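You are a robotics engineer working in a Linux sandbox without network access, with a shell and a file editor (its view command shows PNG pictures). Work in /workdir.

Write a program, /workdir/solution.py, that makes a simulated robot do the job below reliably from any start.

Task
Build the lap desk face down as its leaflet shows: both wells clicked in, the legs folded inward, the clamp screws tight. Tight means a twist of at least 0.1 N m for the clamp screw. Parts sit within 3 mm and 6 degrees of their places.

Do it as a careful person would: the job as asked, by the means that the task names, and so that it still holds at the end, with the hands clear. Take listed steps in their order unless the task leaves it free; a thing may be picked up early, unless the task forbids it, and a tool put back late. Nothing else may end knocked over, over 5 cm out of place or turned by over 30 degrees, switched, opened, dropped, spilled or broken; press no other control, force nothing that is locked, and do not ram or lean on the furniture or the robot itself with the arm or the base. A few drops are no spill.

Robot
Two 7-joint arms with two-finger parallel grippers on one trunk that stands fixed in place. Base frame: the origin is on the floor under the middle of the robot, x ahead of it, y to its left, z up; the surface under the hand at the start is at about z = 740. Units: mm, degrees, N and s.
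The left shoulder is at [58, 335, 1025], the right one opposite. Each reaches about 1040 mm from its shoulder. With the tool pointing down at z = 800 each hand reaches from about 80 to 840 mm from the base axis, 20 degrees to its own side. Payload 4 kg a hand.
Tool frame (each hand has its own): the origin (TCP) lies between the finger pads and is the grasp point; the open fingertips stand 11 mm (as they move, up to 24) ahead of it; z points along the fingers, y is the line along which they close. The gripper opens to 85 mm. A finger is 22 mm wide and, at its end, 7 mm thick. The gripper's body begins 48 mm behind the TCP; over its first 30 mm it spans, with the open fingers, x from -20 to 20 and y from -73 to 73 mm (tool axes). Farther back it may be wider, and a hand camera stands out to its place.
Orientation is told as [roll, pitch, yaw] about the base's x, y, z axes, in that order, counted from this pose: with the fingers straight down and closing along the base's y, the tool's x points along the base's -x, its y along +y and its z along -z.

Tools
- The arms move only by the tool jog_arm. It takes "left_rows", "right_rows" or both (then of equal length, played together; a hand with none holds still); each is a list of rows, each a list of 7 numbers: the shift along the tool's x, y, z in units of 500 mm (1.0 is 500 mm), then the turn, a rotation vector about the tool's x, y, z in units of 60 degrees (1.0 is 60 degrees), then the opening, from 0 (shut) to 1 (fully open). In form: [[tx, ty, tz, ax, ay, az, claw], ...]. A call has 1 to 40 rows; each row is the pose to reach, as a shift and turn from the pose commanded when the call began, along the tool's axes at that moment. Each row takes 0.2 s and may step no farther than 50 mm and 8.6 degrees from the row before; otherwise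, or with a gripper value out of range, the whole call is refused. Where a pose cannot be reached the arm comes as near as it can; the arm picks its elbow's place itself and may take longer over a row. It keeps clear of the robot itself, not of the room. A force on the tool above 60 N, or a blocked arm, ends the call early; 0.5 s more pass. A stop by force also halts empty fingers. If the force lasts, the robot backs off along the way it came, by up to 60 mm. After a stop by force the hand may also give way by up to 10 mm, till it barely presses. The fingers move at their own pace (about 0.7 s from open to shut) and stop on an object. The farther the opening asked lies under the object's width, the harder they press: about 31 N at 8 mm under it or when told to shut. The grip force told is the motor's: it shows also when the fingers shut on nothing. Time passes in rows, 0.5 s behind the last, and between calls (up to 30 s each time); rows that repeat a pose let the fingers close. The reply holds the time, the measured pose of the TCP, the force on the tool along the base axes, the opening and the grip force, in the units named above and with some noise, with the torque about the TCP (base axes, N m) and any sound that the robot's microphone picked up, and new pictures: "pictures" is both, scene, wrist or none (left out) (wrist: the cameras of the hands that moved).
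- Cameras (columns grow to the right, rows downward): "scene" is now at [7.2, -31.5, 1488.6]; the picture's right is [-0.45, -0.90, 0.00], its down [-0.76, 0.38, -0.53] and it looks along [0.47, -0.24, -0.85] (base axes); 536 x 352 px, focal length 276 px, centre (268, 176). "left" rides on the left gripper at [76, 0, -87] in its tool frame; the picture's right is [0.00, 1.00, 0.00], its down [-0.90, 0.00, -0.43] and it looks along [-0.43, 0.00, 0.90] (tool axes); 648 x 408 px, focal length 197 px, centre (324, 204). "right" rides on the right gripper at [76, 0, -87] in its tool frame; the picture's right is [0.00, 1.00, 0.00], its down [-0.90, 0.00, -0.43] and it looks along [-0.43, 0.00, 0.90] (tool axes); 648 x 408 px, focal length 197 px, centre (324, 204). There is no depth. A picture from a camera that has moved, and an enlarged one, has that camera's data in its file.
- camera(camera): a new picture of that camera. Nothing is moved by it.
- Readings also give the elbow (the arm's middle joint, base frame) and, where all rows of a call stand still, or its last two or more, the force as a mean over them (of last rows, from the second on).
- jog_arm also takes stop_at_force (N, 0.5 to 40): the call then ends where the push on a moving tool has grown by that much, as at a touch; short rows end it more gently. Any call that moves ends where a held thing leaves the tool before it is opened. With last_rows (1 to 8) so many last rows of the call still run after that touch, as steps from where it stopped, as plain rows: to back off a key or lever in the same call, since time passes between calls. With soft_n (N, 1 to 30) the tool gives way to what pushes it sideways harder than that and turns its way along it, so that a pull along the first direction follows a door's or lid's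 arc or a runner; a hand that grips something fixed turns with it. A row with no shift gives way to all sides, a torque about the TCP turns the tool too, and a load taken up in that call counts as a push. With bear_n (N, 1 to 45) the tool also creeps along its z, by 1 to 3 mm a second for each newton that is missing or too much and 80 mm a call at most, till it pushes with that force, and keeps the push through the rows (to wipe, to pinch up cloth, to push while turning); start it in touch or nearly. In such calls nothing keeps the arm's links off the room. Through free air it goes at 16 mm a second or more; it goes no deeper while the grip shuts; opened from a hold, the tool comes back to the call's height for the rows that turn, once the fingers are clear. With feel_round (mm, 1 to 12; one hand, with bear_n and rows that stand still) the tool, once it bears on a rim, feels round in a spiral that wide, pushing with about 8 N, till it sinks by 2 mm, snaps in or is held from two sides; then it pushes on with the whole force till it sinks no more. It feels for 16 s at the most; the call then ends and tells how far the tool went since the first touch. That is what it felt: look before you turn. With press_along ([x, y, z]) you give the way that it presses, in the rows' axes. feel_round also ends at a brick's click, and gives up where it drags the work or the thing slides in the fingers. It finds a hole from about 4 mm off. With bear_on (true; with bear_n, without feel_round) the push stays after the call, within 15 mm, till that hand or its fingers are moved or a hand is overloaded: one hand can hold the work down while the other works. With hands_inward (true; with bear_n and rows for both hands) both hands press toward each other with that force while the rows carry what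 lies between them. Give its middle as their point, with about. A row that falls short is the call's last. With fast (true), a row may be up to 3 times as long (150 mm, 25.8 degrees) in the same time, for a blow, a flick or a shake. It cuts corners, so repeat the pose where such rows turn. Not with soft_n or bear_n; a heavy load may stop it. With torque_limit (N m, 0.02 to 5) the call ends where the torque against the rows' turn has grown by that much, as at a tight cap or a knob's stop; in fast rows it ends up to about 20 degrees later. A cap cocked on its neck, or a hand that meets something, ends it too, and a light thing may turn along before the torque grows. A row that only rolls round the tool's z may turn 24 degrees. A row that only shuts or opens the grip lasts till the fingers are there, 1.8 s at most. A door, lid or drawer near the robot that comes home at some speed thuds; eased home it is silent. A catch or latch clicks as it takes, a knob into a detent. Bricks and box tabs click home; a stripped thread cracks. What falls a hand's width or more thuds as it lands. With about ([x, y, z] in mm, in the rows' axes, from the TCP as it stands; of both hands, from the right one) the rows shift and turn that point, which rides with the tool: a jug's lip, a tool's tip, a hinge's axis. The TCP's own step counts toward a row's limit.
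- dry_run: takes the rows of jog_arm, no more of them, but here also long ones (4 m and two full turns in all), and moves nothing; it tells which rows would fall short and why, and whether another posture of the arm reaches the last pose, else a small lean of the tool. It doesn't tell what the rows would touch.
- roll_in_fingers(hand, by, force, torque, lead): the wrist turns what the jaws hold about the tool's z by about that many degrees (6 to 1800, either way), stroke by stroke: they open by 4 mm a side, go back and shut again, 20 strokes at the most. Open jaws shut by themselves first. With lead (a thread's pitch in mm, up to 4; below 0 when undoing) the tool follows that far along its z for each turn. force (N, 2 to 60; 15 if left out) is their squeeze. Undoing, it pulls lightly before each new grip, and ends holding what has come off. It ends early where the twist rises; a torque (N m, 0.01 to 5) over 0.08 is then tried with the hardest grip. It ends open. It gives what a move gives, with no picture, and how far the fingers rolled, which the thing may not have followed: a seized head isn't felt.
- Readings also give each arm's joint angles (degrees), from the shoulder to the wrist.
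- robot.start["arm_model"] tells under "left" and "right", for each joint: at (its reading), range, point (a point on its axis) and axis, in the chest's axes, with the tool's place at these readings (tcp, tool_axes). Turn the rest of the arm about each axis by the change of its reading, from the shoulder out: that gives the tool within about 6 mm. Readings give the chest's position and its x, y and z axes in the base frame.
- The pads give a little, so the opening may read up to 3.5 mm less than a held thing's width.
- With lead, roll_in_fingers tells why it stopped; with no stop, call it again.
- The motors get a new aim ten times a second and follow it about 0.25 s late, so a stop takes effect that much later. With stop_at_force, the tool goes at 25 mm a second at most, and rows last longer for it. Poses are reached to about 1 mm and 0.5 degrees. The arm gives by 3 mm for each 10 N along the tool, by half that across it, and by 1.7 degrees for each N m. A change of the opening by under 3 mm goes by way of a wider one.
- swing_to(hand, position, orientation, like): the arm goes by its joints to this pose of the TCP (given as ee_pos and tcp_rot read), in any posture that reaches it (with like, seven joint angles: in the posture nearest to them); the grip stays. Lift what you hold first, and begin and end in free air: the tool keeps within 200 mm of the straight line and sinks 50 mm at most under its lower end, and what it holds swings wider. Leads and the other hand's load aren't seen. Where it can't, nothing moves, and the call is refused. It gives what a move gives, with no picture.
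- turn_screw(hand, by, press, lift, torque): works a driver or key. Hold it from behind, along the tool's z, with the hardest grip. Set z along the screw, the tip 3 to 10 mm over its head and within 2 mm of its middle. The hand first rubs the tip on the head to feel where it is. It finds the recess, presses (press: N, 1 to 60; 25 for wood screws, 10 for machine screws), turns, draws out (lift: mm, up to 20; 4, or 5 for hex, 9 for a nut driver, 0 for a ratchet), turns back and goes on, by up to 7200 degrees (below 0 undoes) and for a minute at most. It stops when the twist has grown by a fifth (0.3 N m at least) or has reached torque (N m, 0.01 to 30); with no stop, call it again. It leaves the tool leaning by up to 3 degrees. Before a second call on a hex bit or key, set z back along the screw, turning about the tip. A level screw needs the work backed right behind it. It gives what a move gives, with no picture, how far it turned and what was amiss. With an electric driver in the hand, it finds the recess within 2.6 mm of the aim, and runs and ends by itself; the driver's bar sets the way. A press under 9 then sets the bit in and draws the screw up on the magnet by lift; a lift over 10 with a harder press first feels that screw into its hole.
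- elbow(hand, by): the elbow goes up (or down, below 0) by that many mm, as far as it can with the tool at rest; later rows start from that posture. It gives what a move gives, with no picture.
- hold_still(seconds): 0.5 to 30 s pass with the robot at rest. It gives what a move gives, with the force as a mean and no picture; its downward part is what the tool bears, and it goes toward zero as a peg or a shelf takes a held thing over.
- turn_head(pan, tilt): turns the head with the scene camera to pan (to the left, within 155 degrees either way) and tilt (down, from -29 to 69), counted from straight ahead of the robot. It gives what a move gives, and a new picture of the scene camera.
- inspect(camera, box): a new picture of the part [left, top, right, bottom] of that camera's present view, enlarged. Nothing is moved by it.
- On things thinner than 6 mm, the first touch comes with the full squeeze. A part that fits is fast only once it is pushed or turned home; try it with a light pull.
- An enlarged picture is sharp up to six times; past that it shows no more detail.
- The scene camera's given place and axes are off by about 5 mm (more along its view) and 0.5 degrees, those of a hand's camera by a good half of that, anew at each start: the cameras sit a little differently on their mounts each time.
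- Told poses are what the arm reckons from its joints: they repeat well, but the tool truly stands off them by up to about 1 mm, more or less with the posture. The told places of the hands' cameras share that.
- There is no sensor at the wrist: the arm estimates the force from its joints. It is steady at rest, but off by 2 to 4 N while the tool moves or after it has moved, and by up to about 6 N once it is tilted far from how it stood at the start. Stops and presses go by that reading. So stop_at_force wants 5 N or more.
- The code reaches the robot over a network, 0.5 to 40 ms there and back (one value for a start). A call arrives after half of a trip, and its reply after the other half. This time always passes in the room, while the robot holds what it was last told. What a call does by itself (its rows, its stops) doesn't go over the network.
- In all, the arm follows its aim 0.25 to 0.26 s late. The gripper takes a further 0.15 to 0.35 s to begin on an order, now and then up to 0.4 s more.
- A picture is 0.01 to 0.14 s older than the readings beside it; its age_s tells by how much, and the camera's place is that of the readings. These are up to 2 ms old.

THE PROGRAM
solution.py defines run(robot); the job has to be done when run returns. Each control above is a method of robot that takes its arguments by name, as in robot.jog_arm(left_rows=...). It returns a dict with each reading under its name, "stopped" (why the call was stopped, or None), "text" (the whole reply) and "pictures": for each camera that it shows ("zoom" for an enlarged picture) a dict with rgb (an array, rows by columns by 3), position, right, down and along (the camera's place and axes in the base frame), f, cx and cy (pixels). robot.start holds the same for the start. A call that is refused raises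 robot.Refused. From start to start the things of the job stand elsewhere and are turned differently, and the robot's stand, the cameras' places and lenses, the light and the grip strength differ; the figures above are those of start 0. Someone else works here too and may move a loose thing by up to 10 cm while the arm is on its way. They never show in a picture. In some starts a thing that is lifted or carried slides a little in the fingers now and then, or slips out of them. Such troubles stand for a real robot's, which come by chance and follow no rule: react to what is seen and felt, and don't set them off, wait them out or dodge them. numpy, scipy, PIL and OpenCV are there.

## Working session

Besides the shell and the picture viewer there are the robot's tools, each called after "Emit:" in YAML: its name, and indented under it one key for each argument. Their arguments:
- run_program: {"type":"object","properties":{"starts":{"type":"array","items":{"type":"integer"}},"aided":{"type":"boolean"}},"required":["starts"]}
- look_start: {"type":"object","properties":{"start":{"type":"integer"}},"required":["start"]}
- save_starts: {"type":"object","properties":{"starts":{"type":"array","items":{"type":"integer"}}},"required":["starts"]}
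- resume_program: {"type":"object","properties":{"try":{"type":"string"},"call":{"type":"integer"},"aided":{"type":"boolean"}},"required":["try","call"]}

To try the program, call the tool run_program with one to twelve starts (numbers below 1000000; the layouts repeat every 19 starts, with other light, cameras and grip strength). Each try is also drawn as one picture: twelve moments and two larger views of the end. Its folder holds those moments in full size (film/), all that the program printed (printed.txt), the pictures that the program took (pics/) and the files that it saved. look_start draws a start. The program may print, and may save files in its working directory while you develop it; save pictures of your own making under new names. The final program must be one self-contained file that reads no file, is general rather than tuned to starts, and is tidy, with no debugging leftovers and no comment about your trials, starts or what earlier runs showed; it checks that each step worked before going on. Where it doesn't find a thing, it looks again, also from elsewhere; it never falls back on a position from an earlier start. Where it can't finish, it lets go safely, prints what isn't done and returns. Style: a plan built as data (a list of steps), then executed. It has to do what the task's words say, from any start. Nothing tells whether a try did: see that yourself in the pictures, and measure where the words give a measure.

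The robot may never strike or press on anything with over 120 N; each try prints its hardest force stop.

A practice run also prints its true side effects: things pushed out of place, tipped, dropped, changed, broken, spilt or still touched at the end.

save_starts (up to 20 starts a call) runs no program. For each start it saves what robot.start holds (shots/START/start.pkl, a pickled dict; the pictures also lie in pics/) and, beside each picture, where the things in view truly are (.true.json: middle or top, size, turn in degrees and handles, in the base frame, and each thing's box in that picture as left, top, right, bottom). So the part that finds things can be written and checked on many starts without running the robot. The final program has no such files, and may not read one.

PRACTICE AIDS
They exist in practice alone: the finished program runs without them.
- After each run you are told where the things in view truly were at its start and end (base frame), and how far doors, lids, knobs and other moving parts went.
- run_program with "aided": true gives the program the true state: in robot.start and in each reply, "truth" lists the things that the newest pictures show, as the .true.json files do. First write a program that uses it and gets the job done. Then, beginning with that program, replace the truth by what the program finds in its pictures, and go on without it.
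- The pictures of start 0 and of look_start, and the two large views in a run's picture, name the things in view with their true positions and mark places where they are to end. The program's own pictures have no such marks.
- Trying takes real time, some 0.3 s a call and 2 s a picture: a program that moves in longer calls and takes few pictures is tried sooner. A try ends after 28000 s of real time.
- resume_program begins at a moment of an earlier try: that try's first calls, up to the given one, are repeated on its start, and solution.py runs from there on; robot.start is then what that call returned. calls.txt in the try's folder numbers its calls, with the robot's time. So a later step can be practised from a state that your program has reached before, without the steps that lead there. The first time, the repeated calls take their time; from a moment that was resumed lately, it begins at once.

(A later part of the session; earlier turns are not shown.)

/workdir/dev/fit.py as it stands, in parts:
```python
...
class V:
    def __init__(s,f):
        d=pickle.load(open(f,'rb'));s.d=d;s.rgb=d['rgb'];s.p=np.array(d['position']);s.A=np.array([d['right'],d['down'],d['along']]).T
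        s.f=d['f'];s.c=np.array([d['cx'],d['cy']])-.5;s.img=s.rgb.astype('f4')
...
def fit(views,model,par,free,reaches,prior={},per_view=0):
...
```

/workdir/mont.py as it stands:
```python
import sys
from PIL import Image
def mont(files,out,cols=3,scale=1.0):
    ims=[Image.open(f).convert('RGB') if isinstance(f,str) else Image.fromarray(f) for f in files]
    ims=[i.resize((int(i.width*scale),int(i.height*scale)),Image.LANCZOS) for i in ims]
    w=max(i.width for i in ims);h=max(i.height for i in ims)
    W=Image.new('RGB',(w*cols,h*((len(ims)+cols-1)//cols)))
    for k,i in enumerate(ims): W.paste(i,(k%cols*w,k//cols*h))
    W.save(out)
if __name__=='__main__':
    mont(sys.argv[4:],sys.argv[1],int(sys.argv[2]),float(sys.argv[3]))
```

View /workdir/v/a.png

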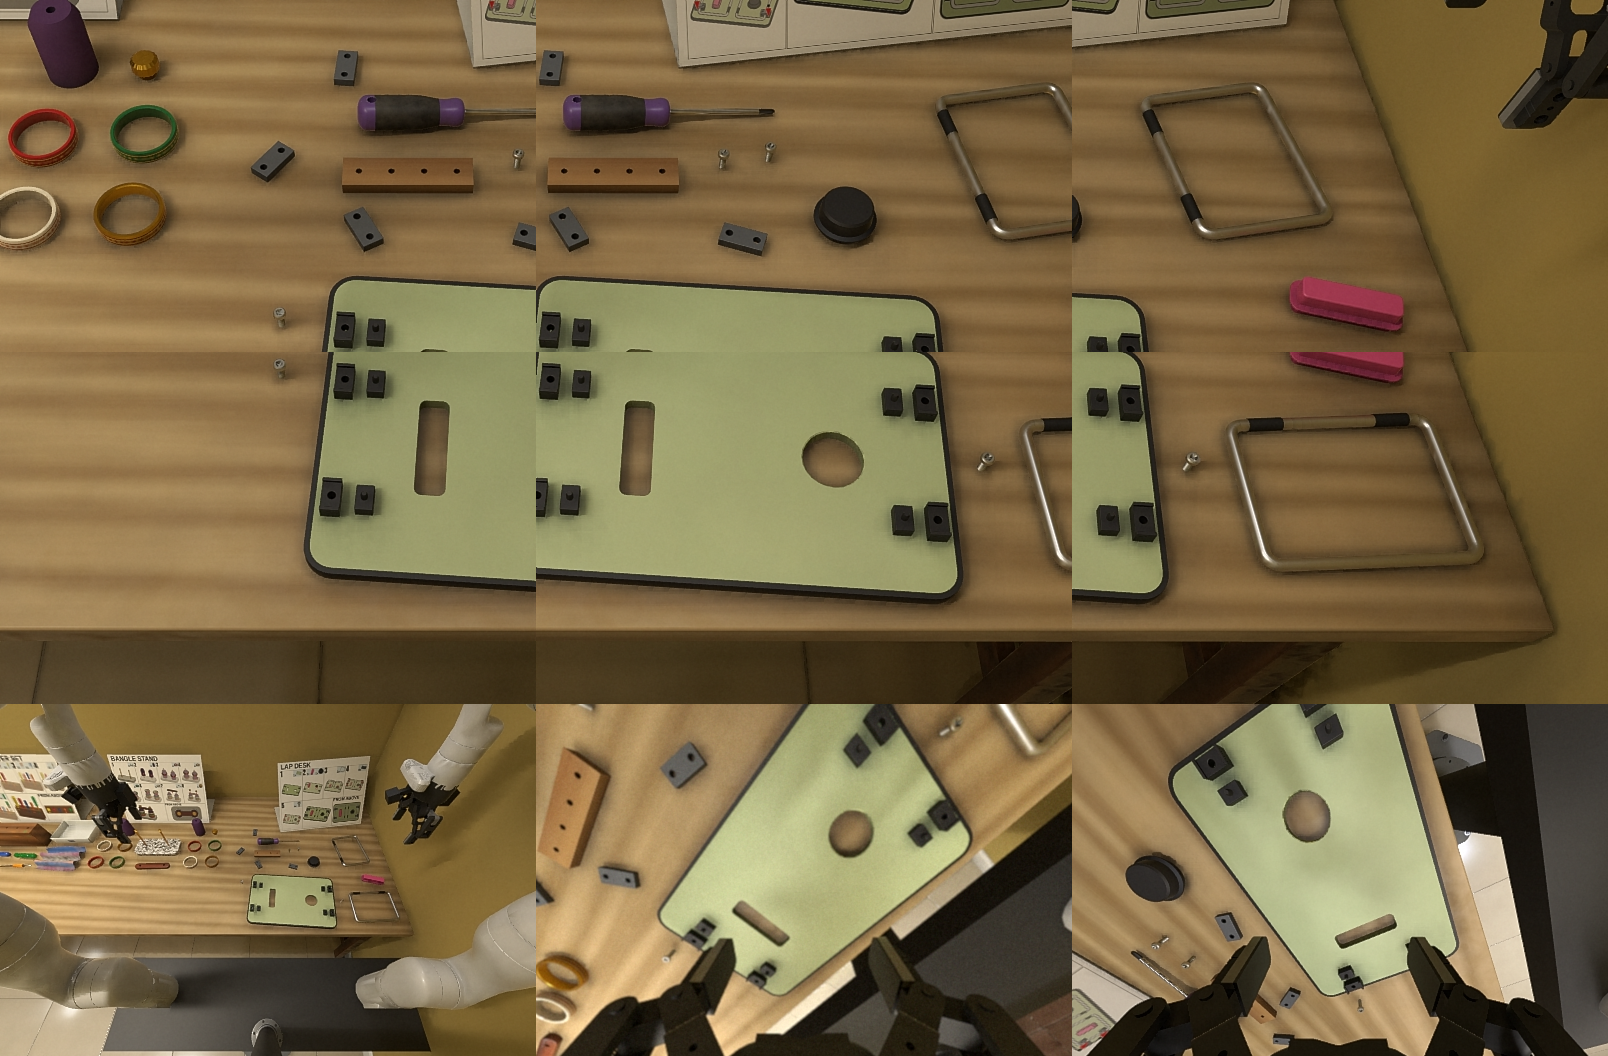

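Emit:
run_program:
  starts: [19,20,21,22,23,26,27,28,30,33,35,36]
  aided: true

```text
start 19: the program ran to its end; ended at 38 s after 22 calls; force stops 0; side effects: none; picture: runs/024_start19/film.png
truly, at the start (base frame, mm): desk board middle [336.0, -109.0, 755.0], turned -94.0 degrees; folding leg middle [335.0, -434.0, 745.0], turned -115.0 degrees; folding leg middle [612.0, -415.0, 745.0], turned -103.0 degrees; leg clamp middle [389.0, 153.0, 744.0], turned 157.0 degrees; leg clamp middle [522.0, -94.0, 744.0], turned -7.0 degrees; leg clamp middle [507.0, 103.0, 744.0], turned 104.0 degrees; leg clamp middle [612.0, 143.0, 744.0], turned -54.0 degrees; clamp screw middle [465.0, 116.0, 751.0], turned 125.0 degrees; clamp screw middle [663.0, -279.0, 751.0], turned -66.0 degrees; clamp screw middle [503.0, 0.0, 751.0], turned 69.0 degrees; clamp screw middle [627.0, -212.0, 751.0], turned 61.0 degrees; pen well middle [535.0, -247.0, 753.0], turned 98.0 degrees; crayon well middle [536.0, -169.0, 752.0], turned -85.0 degrees; bangle middle [525.0, 250.0, 747.0], turned 130.0 degrees; screw holder middle [570.0, 0.0, 746.0], turned -90.0 degrees; assembly screwdriver middle [677.0, -76.0, 755.0], turned -85.0 degrees
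truly, at the end (base frame, mm): desk board middle [336.0, -109.0, 755.0], turned -94.0 degrees; folding leg middle [335.0, -434.0, 745.0], turned -115.0 degrees; folding leg middle [612.0, -415.0, 745.0], turned -103.0 degrees; leg clamp middle [389.0, 153.0, 744.0], turned 157.0 degrees; leg clamp middle [522.0, -94.0, 744.0], turned -7.0 degrees; leg clamp middle [507.0, 103.0, 744.0], turned 104.0 degrees; leg clamp middle [612.0, 143.0, 744.0], turned -54.0 degrees; clamp screw middle [465.0, 116.0, 751.0], turned 125.0 degrees; clamp screw middle [663.0, -279.0, 751.0], turned -66.0 degrees; clamp screw middle [503.0, 0.0, 751.0], turned 69.0 degrees; clamp screw middle [627.0, -212.0, 751.0], turned 61.0 degrees; pen well middle [535.0, -247.0, 753.0], turned 98.0 degrees; crayon well middle [536.0, -169.0, 752.0], turned -85.0 degrees; screw holder middle [570.0, 0.0, 746.0], turned -90.0 degrees; bangle middle [520.0, 345.0, 747.0], turned -150.0 degrees; assembly screwdriver middle [677.0, -76.0, 755.0], turned -85.0 degrees
  like [-5.  8. -0. 89. -0. 82. 95.]
  like [ -5.   8.   0.  89.  -0.  82. -85.]
[169.00337223 102.54982441] [458.83663961 260.67379101] 130.15117643839355
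  like [  58.   37.    0.   84.    0.   59. -128.]
  like [ 39.  19.  -0. 116.  -0.  45.  81.]

start 20: the program ran to its end; ended at 37 s after 22 calls; force stops 0; side effects: none; picture: runs/024_start20/film.png
truly, at the start (base frame, mm): desk board middle [332.0, -60.0, 755.0], turned -92.0 degrees; folding leg middle [312.0, -347.0, 745.0], turned -81.0 degrees; folding leg middle [568.0, -359.0, 745.0], turned -79.0 degrees; leg clamp middle [477.0, 76.0, 744.0], turned -98.0 degrees; leg clamp middle [367.0, 139.0, 744.0], turned 1.0 degrees; leg clamp middle [498.0, -9.0, 744.0], turned 27.0 degrees; leg clamp middle [521.0, -77.0, 744.0], turned -170.0 degrees; clamp screw middle [569.0, 196.0, 751.0], turned 87.0 degrees; clamp screw middle [612.0, -100.0, 751.0], turned -65.0 degrees; clamp screw middle [503.0, 203.0, 751.0], turned 24.0 degrees; clamp screw middle [638.0, -249.0, 751.0], turned -19.0 degrees; pen well middle [527.0, -168.0, 753.0], turned -102.0 degrees; crayon well middle [621.0, -178.0, 752.0], turned -4.0 degrees; bangle middle [525.0, 300.0, 747.0], turned 130.0 degrees; bangle middle [620.0, 300.0, 747.0], turned -173.0 degrees; bangle middle [520.0, 395.0, 747.0], turned -150.0 degrees
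truly, at the end (base frame, mm): desk board middle [332.0, -60.0, 755.0], turned -92.0 degrees; folding leg middle [312.0, -347.0, 745.0], turned -81.0 degrees; folding leg middle [568.0, -359.0, 745.0], turned -79.0 degrees; leg clamp middle [477.0, 76.0, 744.0], turned -98.0 degrees; leg clamp middle [367.0, 139.0, 744.0], turned 1.0 degrees; leg clamp middle [498.0, -9.0, 744.0], turned 27.0 degrees; leg clamp middle [521.0, -77.0, 744.0], turned -170.0 degrees; clamp screw middle [612.0, -100.0, 751.0], turned -65.0 degrees; clamp screw middle [503.0, 203.0, 751.0], turned 24.0 degrees; clamp screw middle [638.0, -249.0, 751.0], turned -19.0 degrees; pen well middle [527.0, -168.0, 753.0], turned -102.0 degrees; crayon well middle [621.0, -178.0, 752.0], turned -4.0 degrees; screw holder middle [570.0, 50.0, 746.0], turned -90.0 degrees; bangle middle [520.0, 395.0, 747.0], turned -150.0 degrees; bangle middle [525.0, 300.0, 747.0], turned 130.0 degrees; assembly screwdriver middle [647.0, 50.0, 755.0], turned -92.0 degrees
  like [-5.  8. -0. 89. -0. 82. 95.]
  like [ -5.   8.   0.  89.   0.  82. -85.]
[184.57267394 113.72300324] [429.26107967 247.24491634] 109.90132896735517
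  like [  55.   32.    0.   93.    0.   55. -125.]
  like [ 45.  22.  -0. 111.  -0.  47.  75.]

start 21: the program ran to its end; ended at 37 s after 22 calls; force stops 0; side effects: none; picture: runs/024_start21/film.png
truly, at the start (base frame, mm): desk board middle [395.0, -67.0, 755.0], turned -86.0 degrees; folding leg middle [371.0, -367.0, 745.0], turned -17.0 degrees; folding leg middle [646.0, -328.0, 745.0], turned -102.0 degrees; leg clamp middle [509.0, 207.0, 744.0], turned 163.0 degrees; leg clamp middle [556.0, -63.0, 744.0], turned -3.0 degrees; leg clamp middle [452.0, 193.0, 744.0], turned -83.0 degrees; leg clamp middle [633.0, -148.0, 744.0], turned -98.0 degrees; clamp screw middle [487.0, 139.0, 751.0], turned -144.0 degrees; clamp screw middle [586.0, -134.0, 751.0], turned -74.0 degrees; clamp screw middle [540.0, -133.0, 751.0], turned 105.0 degrees; clamp screw middle [574.0, 155.0, 751.0], turned -174.0 degrees; pen well middle [571.0, -200.0, 753.0], turned -89.0 degrees; crayon well middle [712.0, -138.0, 752.0], turned 79.0 degrees; screw holder middle [620.0, 50.0, 746.0], turned -90.0 degrees; bangle middle [575.0, 300.0, 747.0], turned 130.0 degrees; assembly screwdriver middle [706.0, 25.0, 755.0], turned -82.0 degrees
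truly, at the end (base frame, mm): desk board middle [395.0, -67.0, 755.0], turned -86.0 degrees; folding leg middle [371.0, -367.0, 745.0], turned -17.0 degrees; folding leg middle [646.0, -328.0, 745.0], turned -102.0 degrees; leg clamp middle [509.0, 207.0, 744.0], turned 163.0 degrees; leg clamp middle [556.0, -63.0, 744.0], turned -3.0 degrees; leg clamp middle [452.0, 193.0, 744.0], turned -83.0 degrees; leg clamp middle [633.0, -148.0, 744.0], turned -98.0 degrees; clamp screw middle [487.0, 139.0, 751.0], turned -144.0 degrees; clamp screw middle [586.0, -134.0, 751.0], turned -74.0 degrees; clamp screw middle [540.0, -133.0, 751.0], turned 105.0 degrees; clamp screw middle [574.0, 155.0, 751.0], turned -174.0 degrees; pen well middle [571.0, -200.0, 753.0], turned -89.0 degrees; crayon well middle [712.0, -138.0, 752.0], turned 79.0 degrees; screw holder middle [620.0, 50.0, 746.0], turned -90.0 degrees; assembly screwdriver middle [706.0, 25.0, 755.0], turned -82.0 degrees; bangle middle [570.0, 395.0, 747.0], turned -150.0 degrees
  like [-5.  8. -0. 89. -0. 82. 95.]
  like [ -5.   8.   0.  89.   0.  82. -85.]
[173.26377189 105.3296795 ] [451.03202181 256.82896911] 124.69843248023093
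  like [  50.   37.    0.   84.    0.   59. -120.]
  like [ 39.  27.  -0. 103.   0.  50.  81.]

start 22: the program ran to its end; ended at 37 s after 22 calls; force stops 0; side effects: none; picture: runs/024_start22/film.png
truly, at the start (base frame, mm): desk board middle [388.0, -45.0, 755.0], turned -95.0 degrees; folding leg middle [378.0, -321.0, 745.0], turned -88.0 degrees; folding leg middle [600.0, -388.0, 745.0], turned -136.0 degrees; leg clamp middle [552.0, 67.0, 744.0], turned -37.0 degrees; leg clamp middle [704.0, -116.0, 744.0], turned -155.0 degrees; leg clamp middle [691.0, -241.0, 744.0], turned 106.0 degrees; leg clamp middle [479.0, 226.0, 744.0], turned 164.0 degrees; clamp screw middle [659.0, -59.0, 751.0], turned -45.0 degrees; clamp screw middle [535.0, 128.0, 751.0], turned 50.0 degrees; clamp screw middle [617.0, -162.0, 751.0], turned -71.0 degrees; clamp screw middle [553.0, 201.0, 751.0], turned 69.0 degrees; pen well middle [564.0, -205.0, 753.0], turned 84.0 degrees; crayon well middle [603.0, -111.0, 752.0], turned -101.0 degrees; bangle middle [575.0, 300.0, 747.0], turned 130.0 degrees; screw holder middle [620.0, 50.0, 746.0], turned -90.0 degrees; bangle middle [670.0, 300.0, 747.0], turned -173.0 degrees
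truly, at the end (base frame, mm): desk board middle [388.0, -45.0, 755.0], turned -95.0 degrees; folding leg middle [378.0, -321.0, 745.0], turned -88.0 degrees; folding leg middle [600.0, -388.0, 745.0], turned -136.0 degrees; leg clamp middle [552.0, 67.0, 744.0], turned -37.0 degrees; leg clamp middle [704.0, -116.0, 744.0], turned -155.0 degrees; leg clamp middle [691.0, -241.0, 744.0], turned 106.0 degrees; leg clamp middle [479.0, 226.0, 744.0], turned 164.0 degrees; clamp screw middle [659.0, -59.0, 751.0], turned -45.0 degrees; clamp screw middle [535.0, 128.0, 751.0], turned 50.0 degrees; clamp screw middle [617.0, -162.0, 751.0], turned -71.0 degrees; clamp screw middle [553.0, 201.0, 751.0], turned 69.0 degrees; pen well middle [564.0, -205.0, 753.0], turned 84.0 degrees; crayon well middle [603.0, -111.0, 752.0], turned -101.0 degrees; screw holder middle [620.0, 50.0, 746.0], turned -90.0 degrees; assembly screwdriver middle [718.0, 37.0, 755.0], turned -91.0 degrees; bangle middle [570.0, 395.0, 747.0], turned -150.0 degrees
  like [-5.  8. -0. 89.  0. 82. 95.]
  like [ -5.   8.   0.  89.   0.  82. -85.]
[180.9375678  111.01911555] [436.3071688  250.36748726] 114.69706271195541
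  like [  49.   35.    0.   89.    0.   57. -119.]
  like [ 42.  27.  -0. 102.  -0.  51.  78.]

start 23: the program ran to its end; ended at 37 s after 22 calls; force stops 0; side effects: none; picture: runs/024_start23/film.png
truly, at the start (base frame, mm): desk board middle [444.0, -87.0, 755.0], turned -94.0 degrees; folding leg middle [444.0, -391.0, 745.0], turned -12.0 degrees; folding leg middle [685.0, -285.0, 745.0], turned -7.0 degrees; leg clamp middle [460.0, 170.0, 744.0], turned 47.0 degrees; leg clamp middle [606.0, 38.0, 744.0], turned 160.0 degrees; leg clamp middle [679.0, 208.0, 744.0], turned 174.0 degrees; leg clamp middle [615.0, -21.0, 744.0], turned 6.0 degrees; clamp screw middle [544.0, 152.0, 751.0], turned 139.0 degrees; clamp screw middle [569.0, 211.0, 751.0], turned 39.0 degrees; pen well middle [730.0, -138.0, 753.0], turned -8.0 degrees; crayon well middle [633.0, -128.0, 752.0], turned 57.0 degrees; bangle middle [625.0, 300.0, 747.0], turned 130.0 degrees; screw holder middle [670.0, 50.0, 746.0], turned -90.0 degrees; bangle middle [620.0, 395.0, 747.0], turned -150.0 degrees
truly, at the end (base frame, mm): desk board middle [444.0, -87.0, 755.0], turned -94.0 degrees; folding leg middle [444.0, -391.0, 745.0], turned -12.0 degrees; folding leg middle [685.0, -285.0, 745.0], turned -7.0 degrees; leg clamp middle [460.0, 170.0, 744.0], turned 47.0 degrees; leg clamp middle [606.0, 38.0, 744.0], turned 160.0 degrees; leg clamp middle [679.0, 208.0, 744.0], turned 174.0 degrees; leg clamp middle [615.0, -21.0, 744.0], turned 6.0 degrees; clamp screw middle [544.0, 152.0, 751.0], turned 139.0 degrees; clamp screw middle [679.0, -66.0, 751.0], turned 154.0 degrees; clamp screw middle [569.0, 211.0, 751.0], turned 39.0 degrees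; pen well middle [730.0, -138.0, 753.0], turned -8.0 degrees; crayon well middle [633.0, -128.0, 752.0], turned 57.0 degrees; screw holder middle [670.0, 50.0, 746.0], turned -90.0 degrees; assembly screwdriver middle [743.0, 16.0, 755.0], turned -88.0 degrees; bangle middle [620.0, 395.0, 747.0], turned -150.0 degrees; bangle middle [625.0, 300.0, 747.0], turned 130.0 degrees
  like [-5.  8. -0. 89. -0. 82. 95.]
  like [ -5.   8.   0.  89.  -0.  82. -85.]
[158.9354185   94.91459757] [478.24474034 269.15282539] 143.41475754368878
  like [  48.   43.    0.   72.    0.   65. -118.]
  like [33. 30. -0. 98. -0. 53. 87.]

start 26: the program ran to its end; ended at 37 s after 22 calls; force stops 0; side effects: none; picture: runs/024_start26/film.png
truly, at the start (base frame, mm): desk board middle [344.0, -26.0, 755.0], turned -91.0 degrees; folding leg middle [334.0, -359.0, 745.0], turned -162.0 degrees; folding leg middle [549.0, -385.0, 745.0], turned -45.0 degrees; leg clamp middle [517.0, 90.0, 744.0], turned 9.0 degrees; leg clamp middle [512.0, -13.0, 744.0], turned 132.0 degrees; leg clamp middle [644.0, 176.0, 744.0], turned 2.0 degrees; leg clamp middle [587.0, -211.0, 744.0], turned -19.0 degrees; clamp screw middle [467.0, 234.0, 751.0], turned -81.0 degrees; clamp screw middle [647.0, -136.0, 751.0], turned -36.0 degrees; clamp screw middle [530.0, 186.0, 751.0], turned -162.0 degrees; clamp screw middle [493.0, 31.0, 751.0], turned -52.0 degrees; pen well middle [510.0, -230.0, 753.0], turned -81.0 degrees; crayon well middle [540.0, -124.0, 752.0], turned -89.0 degrees; bangle middle [525.0, 300.0, 747.0], turned 130.0 degrees; bangle middle [620.0, 300.0, 747.0], turned -173.0 degrees; bangle middle [520.0, 395.0, 747.0], turned -150.0 degrees
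truly, at the end (base frame, mm): desk board middle [344.0, -26.0, 755.0], turned -91.0 degrees; folding leg middle [334.0, -359.0, 745.0], turned -162.0 degrees; folding leg middle [549.0, -385.0, 745.0], turned -45.0 degrees; leg clamp middle [517.0, 90.0, 744.0], turned 9.0 degrees; leg clamp middle [512.0, -13.0, 744.0], turned 132.0 degrees; leg clamp middle [644.0, 176.0, 744.0], turned 2.0 degrees; leg clamp middle [587.0, -211.0, 744.0], turned -19.0 degrees; clamp screw middle [467.0, 234.0, 751.0], turned -81.0 degrees; clamp screw middle [647.0, -136.0, 751.0], turned -36.0 degrees; clamp screw middle [493.0, 31.0, 751.0], turned -52.0 degrees; pen well middle [510.0, -230.0, 753.0], turned -81.0 degrees; crayon well middle [540.0, -124.0, 752.0], turned -89.0 degrees; screw holder middle [570.0, 50.0, 746.0], turned -90.0 degrees; assembly screwdriver middle [640.0, 10.0, 755.0], turned -90.0 degrees; bangle middle [520.0, 395.0, 747.0], turned -150.0 degrees; bangle middle [525.0, 300.0, 747.0], turned 130.0 degrees
  like [-5.  8. -0. 89. -0. 82. 95.]
  like [ -5.   8.   0.  89.   0.  82. -85.]
[166.03530523 100.33909017] [465.31945803 263.68153723] 134.44648590743438
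  like [  52.   30.    0.   97.    0.   53. -122.]
  like [ 47.  26.  -0. 105.  -0.  49.  73.]

start 27: the program ran to its end; ended at 37 s after 22 calls; force stops 0; side effects: none; picture: runs/024_start27/film.png
truly, at the start (base frame, mm): desk board middle [350.0, -74.0, 755.0], turned -93.0 degrees; folding leg middle [335.0, -352.0, 745.0], turned -102.0 degrees; folding leg middle [547.0, -404.0, 745.0], turned -85.0 degrees; leg clamp middle [560.0, 167.0, 744.0], turned 56.0 degrees; leg clamp middle [648.0, -141.0, 744.0], turned -104.0 degrees; leg clamp middle [567.0, -48.0, 744.0], turned 28.0 degrees; leg clamp middle [507.0, 77.0, 744.0], turned 123.0 degrees; clamp screw middle [399.0, 226.0, 751.0], turned -33.0 degrees; clamp screw middle [644.0, 156.0, 751.0], turned -63.0 degrees; clamp screw middle [580.0, -184.0, 751.0], turned 111.0 degrees; clamp screw middle [464.0, 213.0, 751.0], turned -84.0 degrees; pen well middle [563.0, -250.0, 753.0], turned -39.0 degrees; crayon well middle [561.0, -120.0, 752.0], turned -79.0 degrees; bangle middle [525.0, 300.0, 747.0], turned 130.0 degrees; bangle middle [620.0, 300.0, 747.0], turned -173.0 degrees; screw holder middle [570.0, 50.0, 746.0], turned -90.0 degrees
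truly, at the end (base frame, mm): desk board middle [350.0, -74.0, 755.0], turned -93.0 degrees; folding leg middle [335.0, -352.0, 745.0], turned -102.0 degrees; folding leg middle [547.0, -404.0, 745.0], turned -85.0 degrees; leg clamp middle [560.0, 167.0, 744.0], turned 56.0 degrees; leg clamp middle [648.0, -141.0, 744.0], turned -104.0 degrees; leg clamp middle [567.0, -48.0, 744.0], turned 28.0 degrees; leg clamp middle [507.0, 77.0, 744.0], turned 123.0 degrees; clamp screw middle [399.0, 226.0, 751.0], turned -33.0 degrees; clamp screw middle [644.0, 156.0, 751.0], turned -63.0 degrees; clamp screw middle [580.0, -184.0, 751.0], turned 111.0 degrees; clamp screw middle [464.0, 213.0, 751.0], turned -84.0 degrees; pen well middle [563.0, -250.0, 753.0], turned -39.0 degrees; crayon well middle [561.0, -120.0, 752.0], turned -79.0 degrees; screw holder middle [570.0, 50.0, 746.0], turned -90.0 degrees; assembly screwdriver middle [646.0, 26.0, 755.0], turned -91.0 degrees; bangle middle [520.0, 395.0, 747.0], turned -150.0 degrees
  like [-5.  8. -0. 89. -0. 82. 95.]
  like [ -5.   8.   0.  89.  -0.  82. -85.]
[172.84348954 104.62152915] [451.17563557 256.75823751] 125.22308919363222
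  like [  55.   35.    0.   89.    0.   57. -125.]
  like [ 42.  22.  -0. 111.  -0.  47.  78.]

start 28: the program ran to its end; ended at 37 s after 22 calls; force stops 0; side effects: none; picture: runs/024_start28/film.png
truly, at the start (base frame, mm): desk board middle [387.0, -99.0, 755.0], turned -91.0 degrees; folding leg middle [360.0, -364.0, 745.0], turned -86.0 degrees; folding leg middle [567.0, -431.0, 745.0], turned -83.0 degrees; leg clamp middle [698.0, 134.0, 744.0], turned -161.0 degrees; leg clamp middle [632.0, -208.0, 744.0], turned 9.0 degrees; leg clamp middle [508.0, 135.0, 744.0], turned -56.0 degrees; leg clamp middle [770.0, -147.0, 744.0], turned 163.0 degrees; clamp screw middle [529.0, -75.0, 751.0], turned -89.0 degrees; clamp screw middle [574.0, 181.0, 751.0], turned 86.0 degrees; clamp screw middle [528.0, 33.0, 751.0], turned 25.0 degrees; clamp screw middle [572.0, -56.0, 751.0], turned 17.0 degrees; pen well middle [605.0, -287.0, 753.0], turned 127.0 degrees; crayon well middle [588.0, -128.0, 752.0], turned 25.0 degrees; screw holder middle [620.0, 0.0, 746.0], turned -90.0 degrees; assembly screwdriver middle [687.0, -37.0, 755.0], turned -92.0 degrees; bangle middle [575.0, 250.0, 747.0], turned 130.0 degrees
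truly, at the end (base frame, mm): desk board middle [387.0, -99.0, 755.0], turned -91.0 degrees; folding leg middle [360.0, -364.0, 745.0], turned -86.0 degrees; folding leg middle [567.0, -431.0, 745.0], turned -83.0 degrees; leg clamp middle [698.0, 134.0, 744.0], turned -161.0 degrees; leg clamp middle [632.0, -208.0, 744.0], turned 9.0 degrees; leg clamp middle [508.0, 135.0, 744.0], turned -56.0 degrees; leg clamp middle [770.0, -147.0, 744.0], turned 163.0 degrees; clamp screw middle [529.0, -75.0, 751.0], turned -89.0 degrees; clamp screw middle [528.0, 33.0, 751.0], turned 25.0 degrees; clamp screw middle [572.0, -56.0, 751.0], turned 17.0 degrees; pen well middle [605.0, -287.0, 753.0], turned 127.0 degrees; crayon well middle [588.0, -128.0, 752.0], turned 25.0 degrees; screw holder middle [620.0, 0.0, 746.0], turned -90.0 degrees; assembly screwdriver middle [687.0, -37.0, 755.0], turned -92.0 degrees; bangle middle [570.0, 345.0, 747.0], turned -150.0 degrees; carrying bar middle [550.0, 510.0, 746.0], turned -88.0 degrees
  like [-5.  8. -0. 89.  0. 82. 95.]
  like [ -5.   8.   0.  89.   0.  82. -85.]
[177.67804851 108.91323994] [442.16665672 253.21143799] 118.77124409813118
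  like [  53.   39.    0.   79.    0.   61. -123.]
  like [ 36.  24.  -0. 108.  -0.  48.  84.]

start 30: the program ran to its end; ended at 49 s after 23 calls; force stops 0; side effects: none; picture: runs/024_start30/film.png
truly, at the start (base frame, mm): desk board middle [407.0, -133.0, 755.0], turned -87.0 degrees; folding leg middle [369.0, -411.0, 745.0], turned -95.0 degrees; folding leg middle [590.0, -421.0, 745.0], turned -63.0 degrees; leg clamp middle [450.0, 102.0, 744.0], turned -166.0 degrees; leg clamp middle [667.0, -262.0, 744.0], turned 107.0 degrees; leg clamp middle [657.0, -103.0, 744.0], turned -159.0 degrees; leg clamp middle [597.0, -111.0, 744.0], turned 173.0 degrees; clamp screw middle [641.0, 102.0, 751.0], turned 128.0 degrees; clamp screw middle [552.0, -77.0, 751.0], turned -149.0 degrees; clamp screw middle [579.0, 133.0, 751.0], turned -155.0 degrees; clamp screw middle [513.0, 149.0, 751.0], turned -172.0 degrees; pen well middle [586.0, -262.0, 753.0], turned -138.0 degrees; crayon well middle [619.0, -165.0, 752.0], turned -96.0 degrees; bangle middle [575.0, 250.0, 747.0], turned 130.0 degrees; bangle middle [670.0, 250.0, 747.0], turned -173.0 degrees; bangle middle [570.0, 345.0, 747.0], turned -150.0 degrees
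truly, at the end (base frame, mm): desk board middle [407.0, -133.0, 755.0], turned -87.0 degrees; folding leg middle [369.0, -411.0, 745.0], turned -95.0 degrees; folding leg middle [590.0, -421.0, 745.0], turned -63.0 degrees; leg clamp middle [450.0, 102.0, 744.0], turned -166.0 degrees; leg clamp middle [667.0, -262.0, 744.0], turned 107.0 degrees; leg clamp middle [657.0, -103.0, 744.0], turned -159.0 degrees; leg clamp middle [597.0, -111.0, 744.0], turned 173.0 degrees; clamp screw middle [552.0, -77.0, 751.0], turned -149.0 degrees; clamp screw middle [513.0, 149.0, 751.0], turned -172.0 degrees; pen well middle [586.0, -262.0, 753.0], turned -138.0 degrees; crayon well middle [619.0, -165.0, 752.0], turned -96.0 degrees; screw holder middle [620.0, 0.0, 746.0], turned -90.0 degrees; bangle middle [570.0, 345.0, 747.0], turned -150.0 degrees; assembly screwdriver middle [719.0, 13.0, 755.0], turned -88.0 degrees; carrying bar middle [550.0, 510.0, 746.0], turned -88.0 degrees; bangle middle [575.0, 250.0, 747.0], turned 130.0 degrees
  like [-5.  8. -0. 89. -0. 82. 95.]
  like [ -5.   8.   0.  89.   0.  82. -85.]
[182.99838359 112.86203043] [431.67678703 248.67486152] 111.78697399515703
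  like [  53.   44.    0.   69.    0.   66. -123.]
  like [ 30.  24.  -0. 109.  -0.  48.  90.]

start 33: the program ran to its end; ended at 37 s after 22 calls; force stops 0; side effects: none; picture: runs/024_start33/film.png
truly, at the start (base frame, mm): desk board middle [445.0, 45.0, 755.0], turned -86.0 degrees; folding leg middle [400.0, -349.0, 745.0], turned -91.0 degrees; folding leg middle [607.0, -345.0, 745.0], turned -100.0 degrees; leg clamp middle [602.0, 164.0, 744.0], turned 178.0 degrees; leg clamp middle [507.0, -187.0, 744.0], turned 158.0 degrees; leg clamp middle [446.0, -196.0, 744.0], turned -99.0 degrees; leg clamp middle [587.0, -226.0, 744.0], turned -111.0 degrees; clamp screw middle [591.0, 127.0, 751.0], turned 39.0 degrees; clamp screw middle [618.0, -168.0, 751.0], turned -17.0 degrees; clamp screw middle [652.0, -172.0, 751.0], turned 167.0 degrees; pen well middle [643.0, -92.0, 753.0], turned -112.0 degrees; crayon well middle [740.0, -179.0, 752.0], turned 155.0 degrees; bangle middle [625.0, 300.0, 747.0], turned 130.0 degrees; bangle middle [620.0, 395.0, 747.0], turned -150.0 degrees; bangle middle [720.0, 300.0, 747.0], turned -173.0 degrees; screw holder middle [670.0, 50.0, 746.0], turned -90.0 degrees
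truly, at the end (base frame, mm): desk board middle [445.0, 45.0, 755.0], turned -86.0 degrees; folding leg middle [400.0, -349.0, 745.0], turned -91.0 degrees; folding leg middle [607.0, -345.0, 745.0], turned -100.0 degrees; leg clamp middle [602.0, 164.0, 744.0], turned 178.0 degrees; leg clamp middle [507.0, -187.0, 744.0], turned 158.0 degrees; leg clamp middle [446.0, -196.0, 744.0], turned -99.0 degrees; leg clamp middle [587.0, -226.0, 744.0], turned -111.0 degrees; clamp screw middle [591.0, 127.0, 751.0], turned 39.0 degrees; clamp screw middle [618.0, -168.0, 751.0], turned -17.0 degrees; clamp screw middle [683.0, 140.0, 751.0], turned -57.0 degrees; clamp screw middle [652.0, -172.0, 751.0], turned 167.0 degrees; pen well middle [643.0, -92.0, 753.0], turned -112.0 degrees; crayon well middle [740.0, -179.0, 752.0], turned 155.0 degrees; screw holder middle [670.0, 50.0, 746.0], turned -90.0 degrees; assembly screwdriver middle [743.0, 15.0, 755.0], turned -96.0 degrees; bangle middle [625.0, 300.0, 747.0], turned 130.0 degrees
  like [-5.  8. -0. 89. -0. 82. 95.]
  like [ -5.   8.   0.  89.  -0.  82. -85.]
[187.33533793 116.61310646] [423.32569321 245.43310215] 106.03120038405899
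  like [  37.   32.    0.   93.    0.   55. -107.]
  like [45. 39. -0. 80. -0. 61. 75.]

start 35: the program ran to its end; ended at 48 s after 23 calls; force stops 0; side effects: none; picture: runs/024_start35/film.png
truly, at the start (base frame, mm): desk board middle [403.0, 4.0, 755.0], turned 92.0 degrees; folding leg middle [369.0, -372.0, 745.0], turned 20.0 degrees; folding leg middle [592.0, -368.0, 745.0], turned 12.0 degrees; leg clamp middle [580.0, -70.0, 744.0], turned 59.0 degrees; leg clamp middle [655.0, 200.0, 744.0], turned -175.0 degrees; leg clamp middle [492.0, -223.0, 744.0], turned -61.0 degrees; leg clamp middle [565.0, 67.0, 744.0], turned -178.0 degrees; clamp screw middle [556.0, -191.0, 751.0], turned 123.0 degrees; clamp screw middle [638.0, 163.0, 751.0], turned -146.0 degrees; clamp screw middle [574.0, 16.0, 751.0], turned 74.0 degrees; pen well middle [637.0, -192.0, 753.0], turned 170.0 degrees; crayon well middle [378.0, -209.0, 752.0], turned 91.0 degrees; screw holder middle [620.0, 50.0, 746.0], turned -90.0 degrees; bangle middle [575.0, 300.0, 747.0], turned 130.0 degrees; bangle middle [670.0, 300.0, 747.0], turned -173.0 degrees; bangle middle [570.0, 395.0, 747.0], turned -150.0 degrees
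truly, at the end (base frame, mm): desk board middle [403.0, 4.0, 755.0], turned 92.0 degrees; folding leg middle [369.0, -372.0, 745.0], turned 20.0 degrees; folding leg middle [592.0, -368.0, 745.0], turned 12.0 degrees; leg clamp middle [580.0, -70.0, 744.0], turned 59.0 degrees; leg clamp middle [655.0, 200.0, 744.0], turned -175.0 degrees; leg clamp middle [492.0, -223.0, 744.0], turned -61.0 degrees; leg clamp middle [565.0, 67.0, 744.0], turned -178.0 degrees; clamp screw middle [556.0, -191.0, 751.0], turned 123.0 degrees; clamp screw middle [638.0, 163.0, 751.0], turned -146.0 degrees; clamp screw middle [715.0, -128.0, 751.0], turned 133.0 degrees; clamp screw middle [574.0, 16.0, 751.0], turned 74.0 degrees; pen well middle [637.0, -192.0, 753.0], turned 170.0 degrees; crayon well middle [378.0, -209.0, 752.0], turned 91.0 degrees; screw holder middle [620.0, 50.0, 746.0], turned -90.0 degrees; assembly screwdriver middle [733.0, 33.0, 755.0], turned -87.0 degrees; bangle middle [575.0, 300.0, 747.0], turned 130.0 degrees
  like [-5.  8. -0. 89. -0. 82. 95.]
  like [ -5.   8.   0.  89.   0.  82. -85.]
[184.18351577 114.28410988] [429.67314633 248.15547037] 110.1889576584328
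  like [  44.   32.    0.   94.    0.   54. -114.]
  like [45. 32. -0. 93. -0. 55. 75.]

start 36: the program ran to its end; ended at 38 s after 22 calls; force stops 0; side effects: none; picture: runs/024_start36/film.png
truly, at the start (base frame, mm): desk board middle [344.0, 25.0, 755.0], turned 85.0 degrees; folding leg middle [308.0, -345.0, 745.0], turned -84.0 degrees; folding leg middle [582.0, -330.0, 745.0], turned -110.0 degrees; leg clamp middle [514.0, 102.0, 744.0], turned 26.0 degrees; leg clamp middle [513.0, 37.0, 744.0], turned 9.0 degrees; leg clamp middle [683.0, -108.0, 744.0], turned -108.0 degrees; leg clamp middle [625.0, -202.0, 744.0], turned -172.0 degrees; clamp screw middle [492.0, -144.0, 751.0], turned 8.0 degrees; clamp screw middle [633.0, 177.0, 751.0], turned -124.0 degrees; clamp screw middle [511.0, -117.0, 751.0], turned 177.0 degrees; clamp screw middle [515.0, -85.0, 751.0], turned -45.0 degrees; pen well middle [340.0, -209.0, 753.0], turned -179.0 degrees; crayon well middle [437.0, -200.0, 752.0], turned 85.0 degrees; bangle middle [525.0, 300.0, 747.0], turned 130.0 degrees; bangle middle [620.0, 300.0, 747.0], turned -173.0 degrees; screw holder middle [570.0, 50.0, 746.0], turned -90.0 degrees
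truly, at the end (base frame, mm): desk board middle [344.0, 25.0, 755.0], turned 85.0 degrees; folding leg middle [308.0, -345.0, 745.0], turned -84.0 degrees; folding leg middle [582.0, -330.0, 745.0], turned -110.0 degrees; leg clamp middle [514.0, 102.0, 744.0], turned 26.0 degrees; leg clamp middle [513.0, 37.0, 744.0], turned 9.0 degrees; leg clamp middle [683.0, -108.0, 744.0], turned -108.0 degrees; leg clamp middle [625.0, -202.0, 744.0], turned -172.0 degrees; clamp screw middle [492.0, -144.0, 751.0], turned 8.0 degrees; clamp screw middle [633.0, 177.0, 751.0], turned -124.0 degrees; clamp screw middle [511.0, -117.0, 751.0], turned 177.0 degrees; clamp screw middle [515.0, -85.0, 751.0], turned -45.0 degrees; pen well middle [340.0, -209.0, 753.0], turned -179.0 degrees; crayon well middle [437.0, -200.0, 752.0], turned 85.0 degrees; screw holder middle [570.0, 50.0, 746.0], turned -90.0 degrees; assembly screwdriver middle [659.0, 34.0, 755.0], turned -92.0 degrees; bangle middle [520.0, 395.0, 747.0], turned -150.0 degrees
  like [-5.  8. -0. 89. -0. 82. 95.]
  like [ -5.   8.   0.  89.   0.  82. -85.]
[184.54905434 114.15753685] [429.24343668 247.58015665] 109.81960106365541
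  like [  48.   26.    0.  105.   -0.   49. -118.]
  like [52. 30. -0. 98. -0. 53. 68.]
```

```bash
cd /workdir
cat > t.py <<'E'
import glob
exec(open('dev/fit.py').read())
from mont import mont
ims=[]
for f in sorted(glob.glob('runs/02[34]_*/views.pkl')):
    vs=pickle.load(open(f,'rb'))
    y,x=np.meshgrid(np.arange(320,-600,-1.),np.arange(900,170,-1.));P=np.stack([x,y,0*x+740],-1);out=np.zeros(x.shape+(3,),'u1')
    for k in ['wide','t00','t01','t02','t10','t11','t12']:
        d=vs[k];q=P-d['position'];uv=(np.stack([q@d['right'],q@d['down']],-1)/(q@d['along'])[...,None]*d['f']+[d['cx']-.5,d['cy']-.5]).astype('f4')
        ok=(uv>0).all(-1)&(uv<[535,351]).all(-1);out[ok]=cv2.remap(d['rgb'],uv[...,0],uv[...,1],cv2.INTER_LINEAR)[ok]
    for X in range(200,900,100): cv2.putText(out,str(X),(0,900-X),0,.7,(255,255,255),2);out[900-X,::8]=255
    for Y in(-500,-550): out[::8,320-Y]=255
    cv2.putText(out,f[14:16],(100,700),0,1.5,(255,255,0),2);ims.append(out)
mont(ims,'v/a.png',4,.46)
E
python3 t.py
```

```text
(no output)
```

View /workdir/v/a.png

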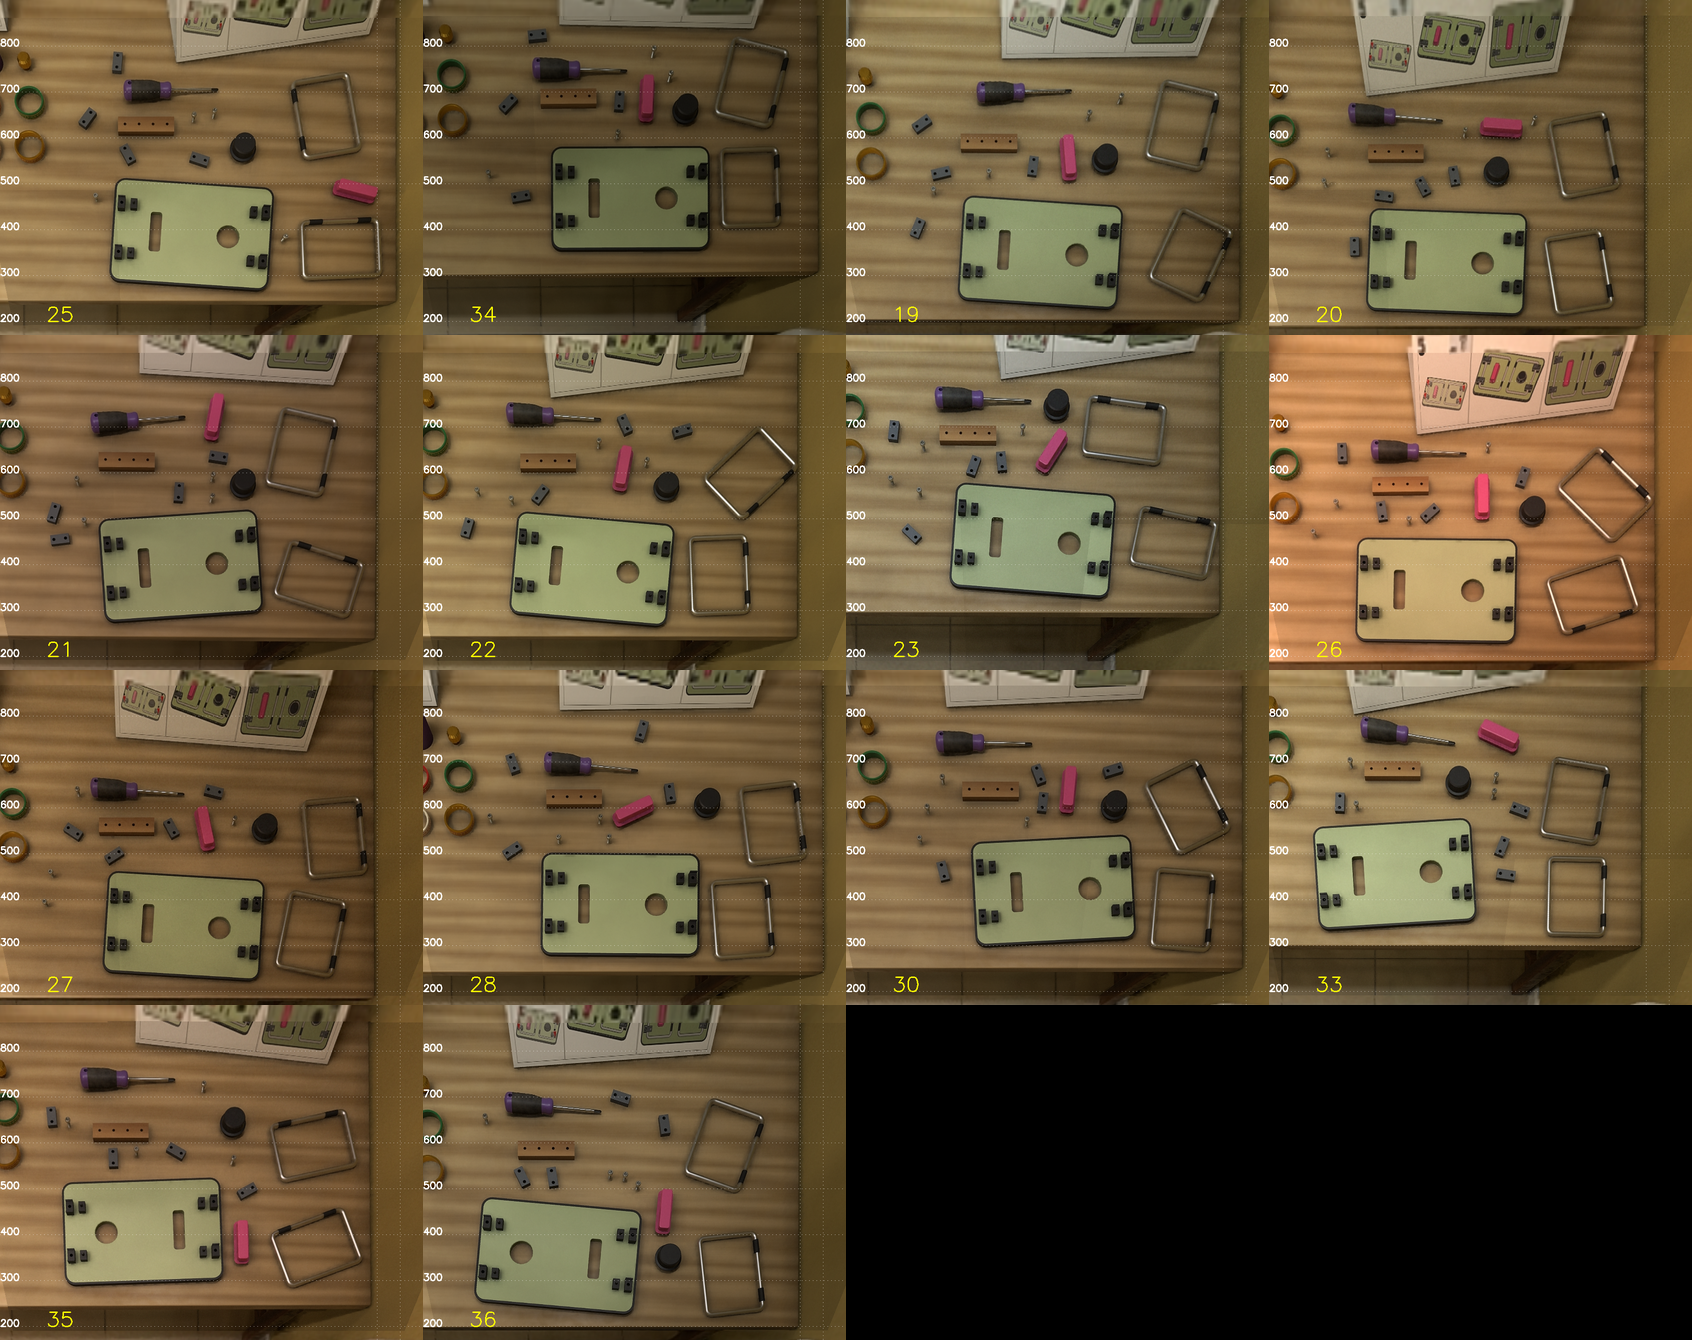

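```bash
cd /workdir
python3 mont.py v/a.png 4 .62 runs/006_start0/{cl,sc}{0,1,2,3}.png runs/006_start0/{cr2,leg2}.png runs/007_start0/{pen2,leg2}.png 2>&1 | tail -1; ls runs/007_start0 | grep png | tr '\n' ' '
```

```text
film.png leg0.png leg1.png leg2.png leg3.png leg4.png pen0.png pen1.png pen2.png pen3.png pen4.png q0.png q1.png q2.png q3.png r0.png sc4.png 
```

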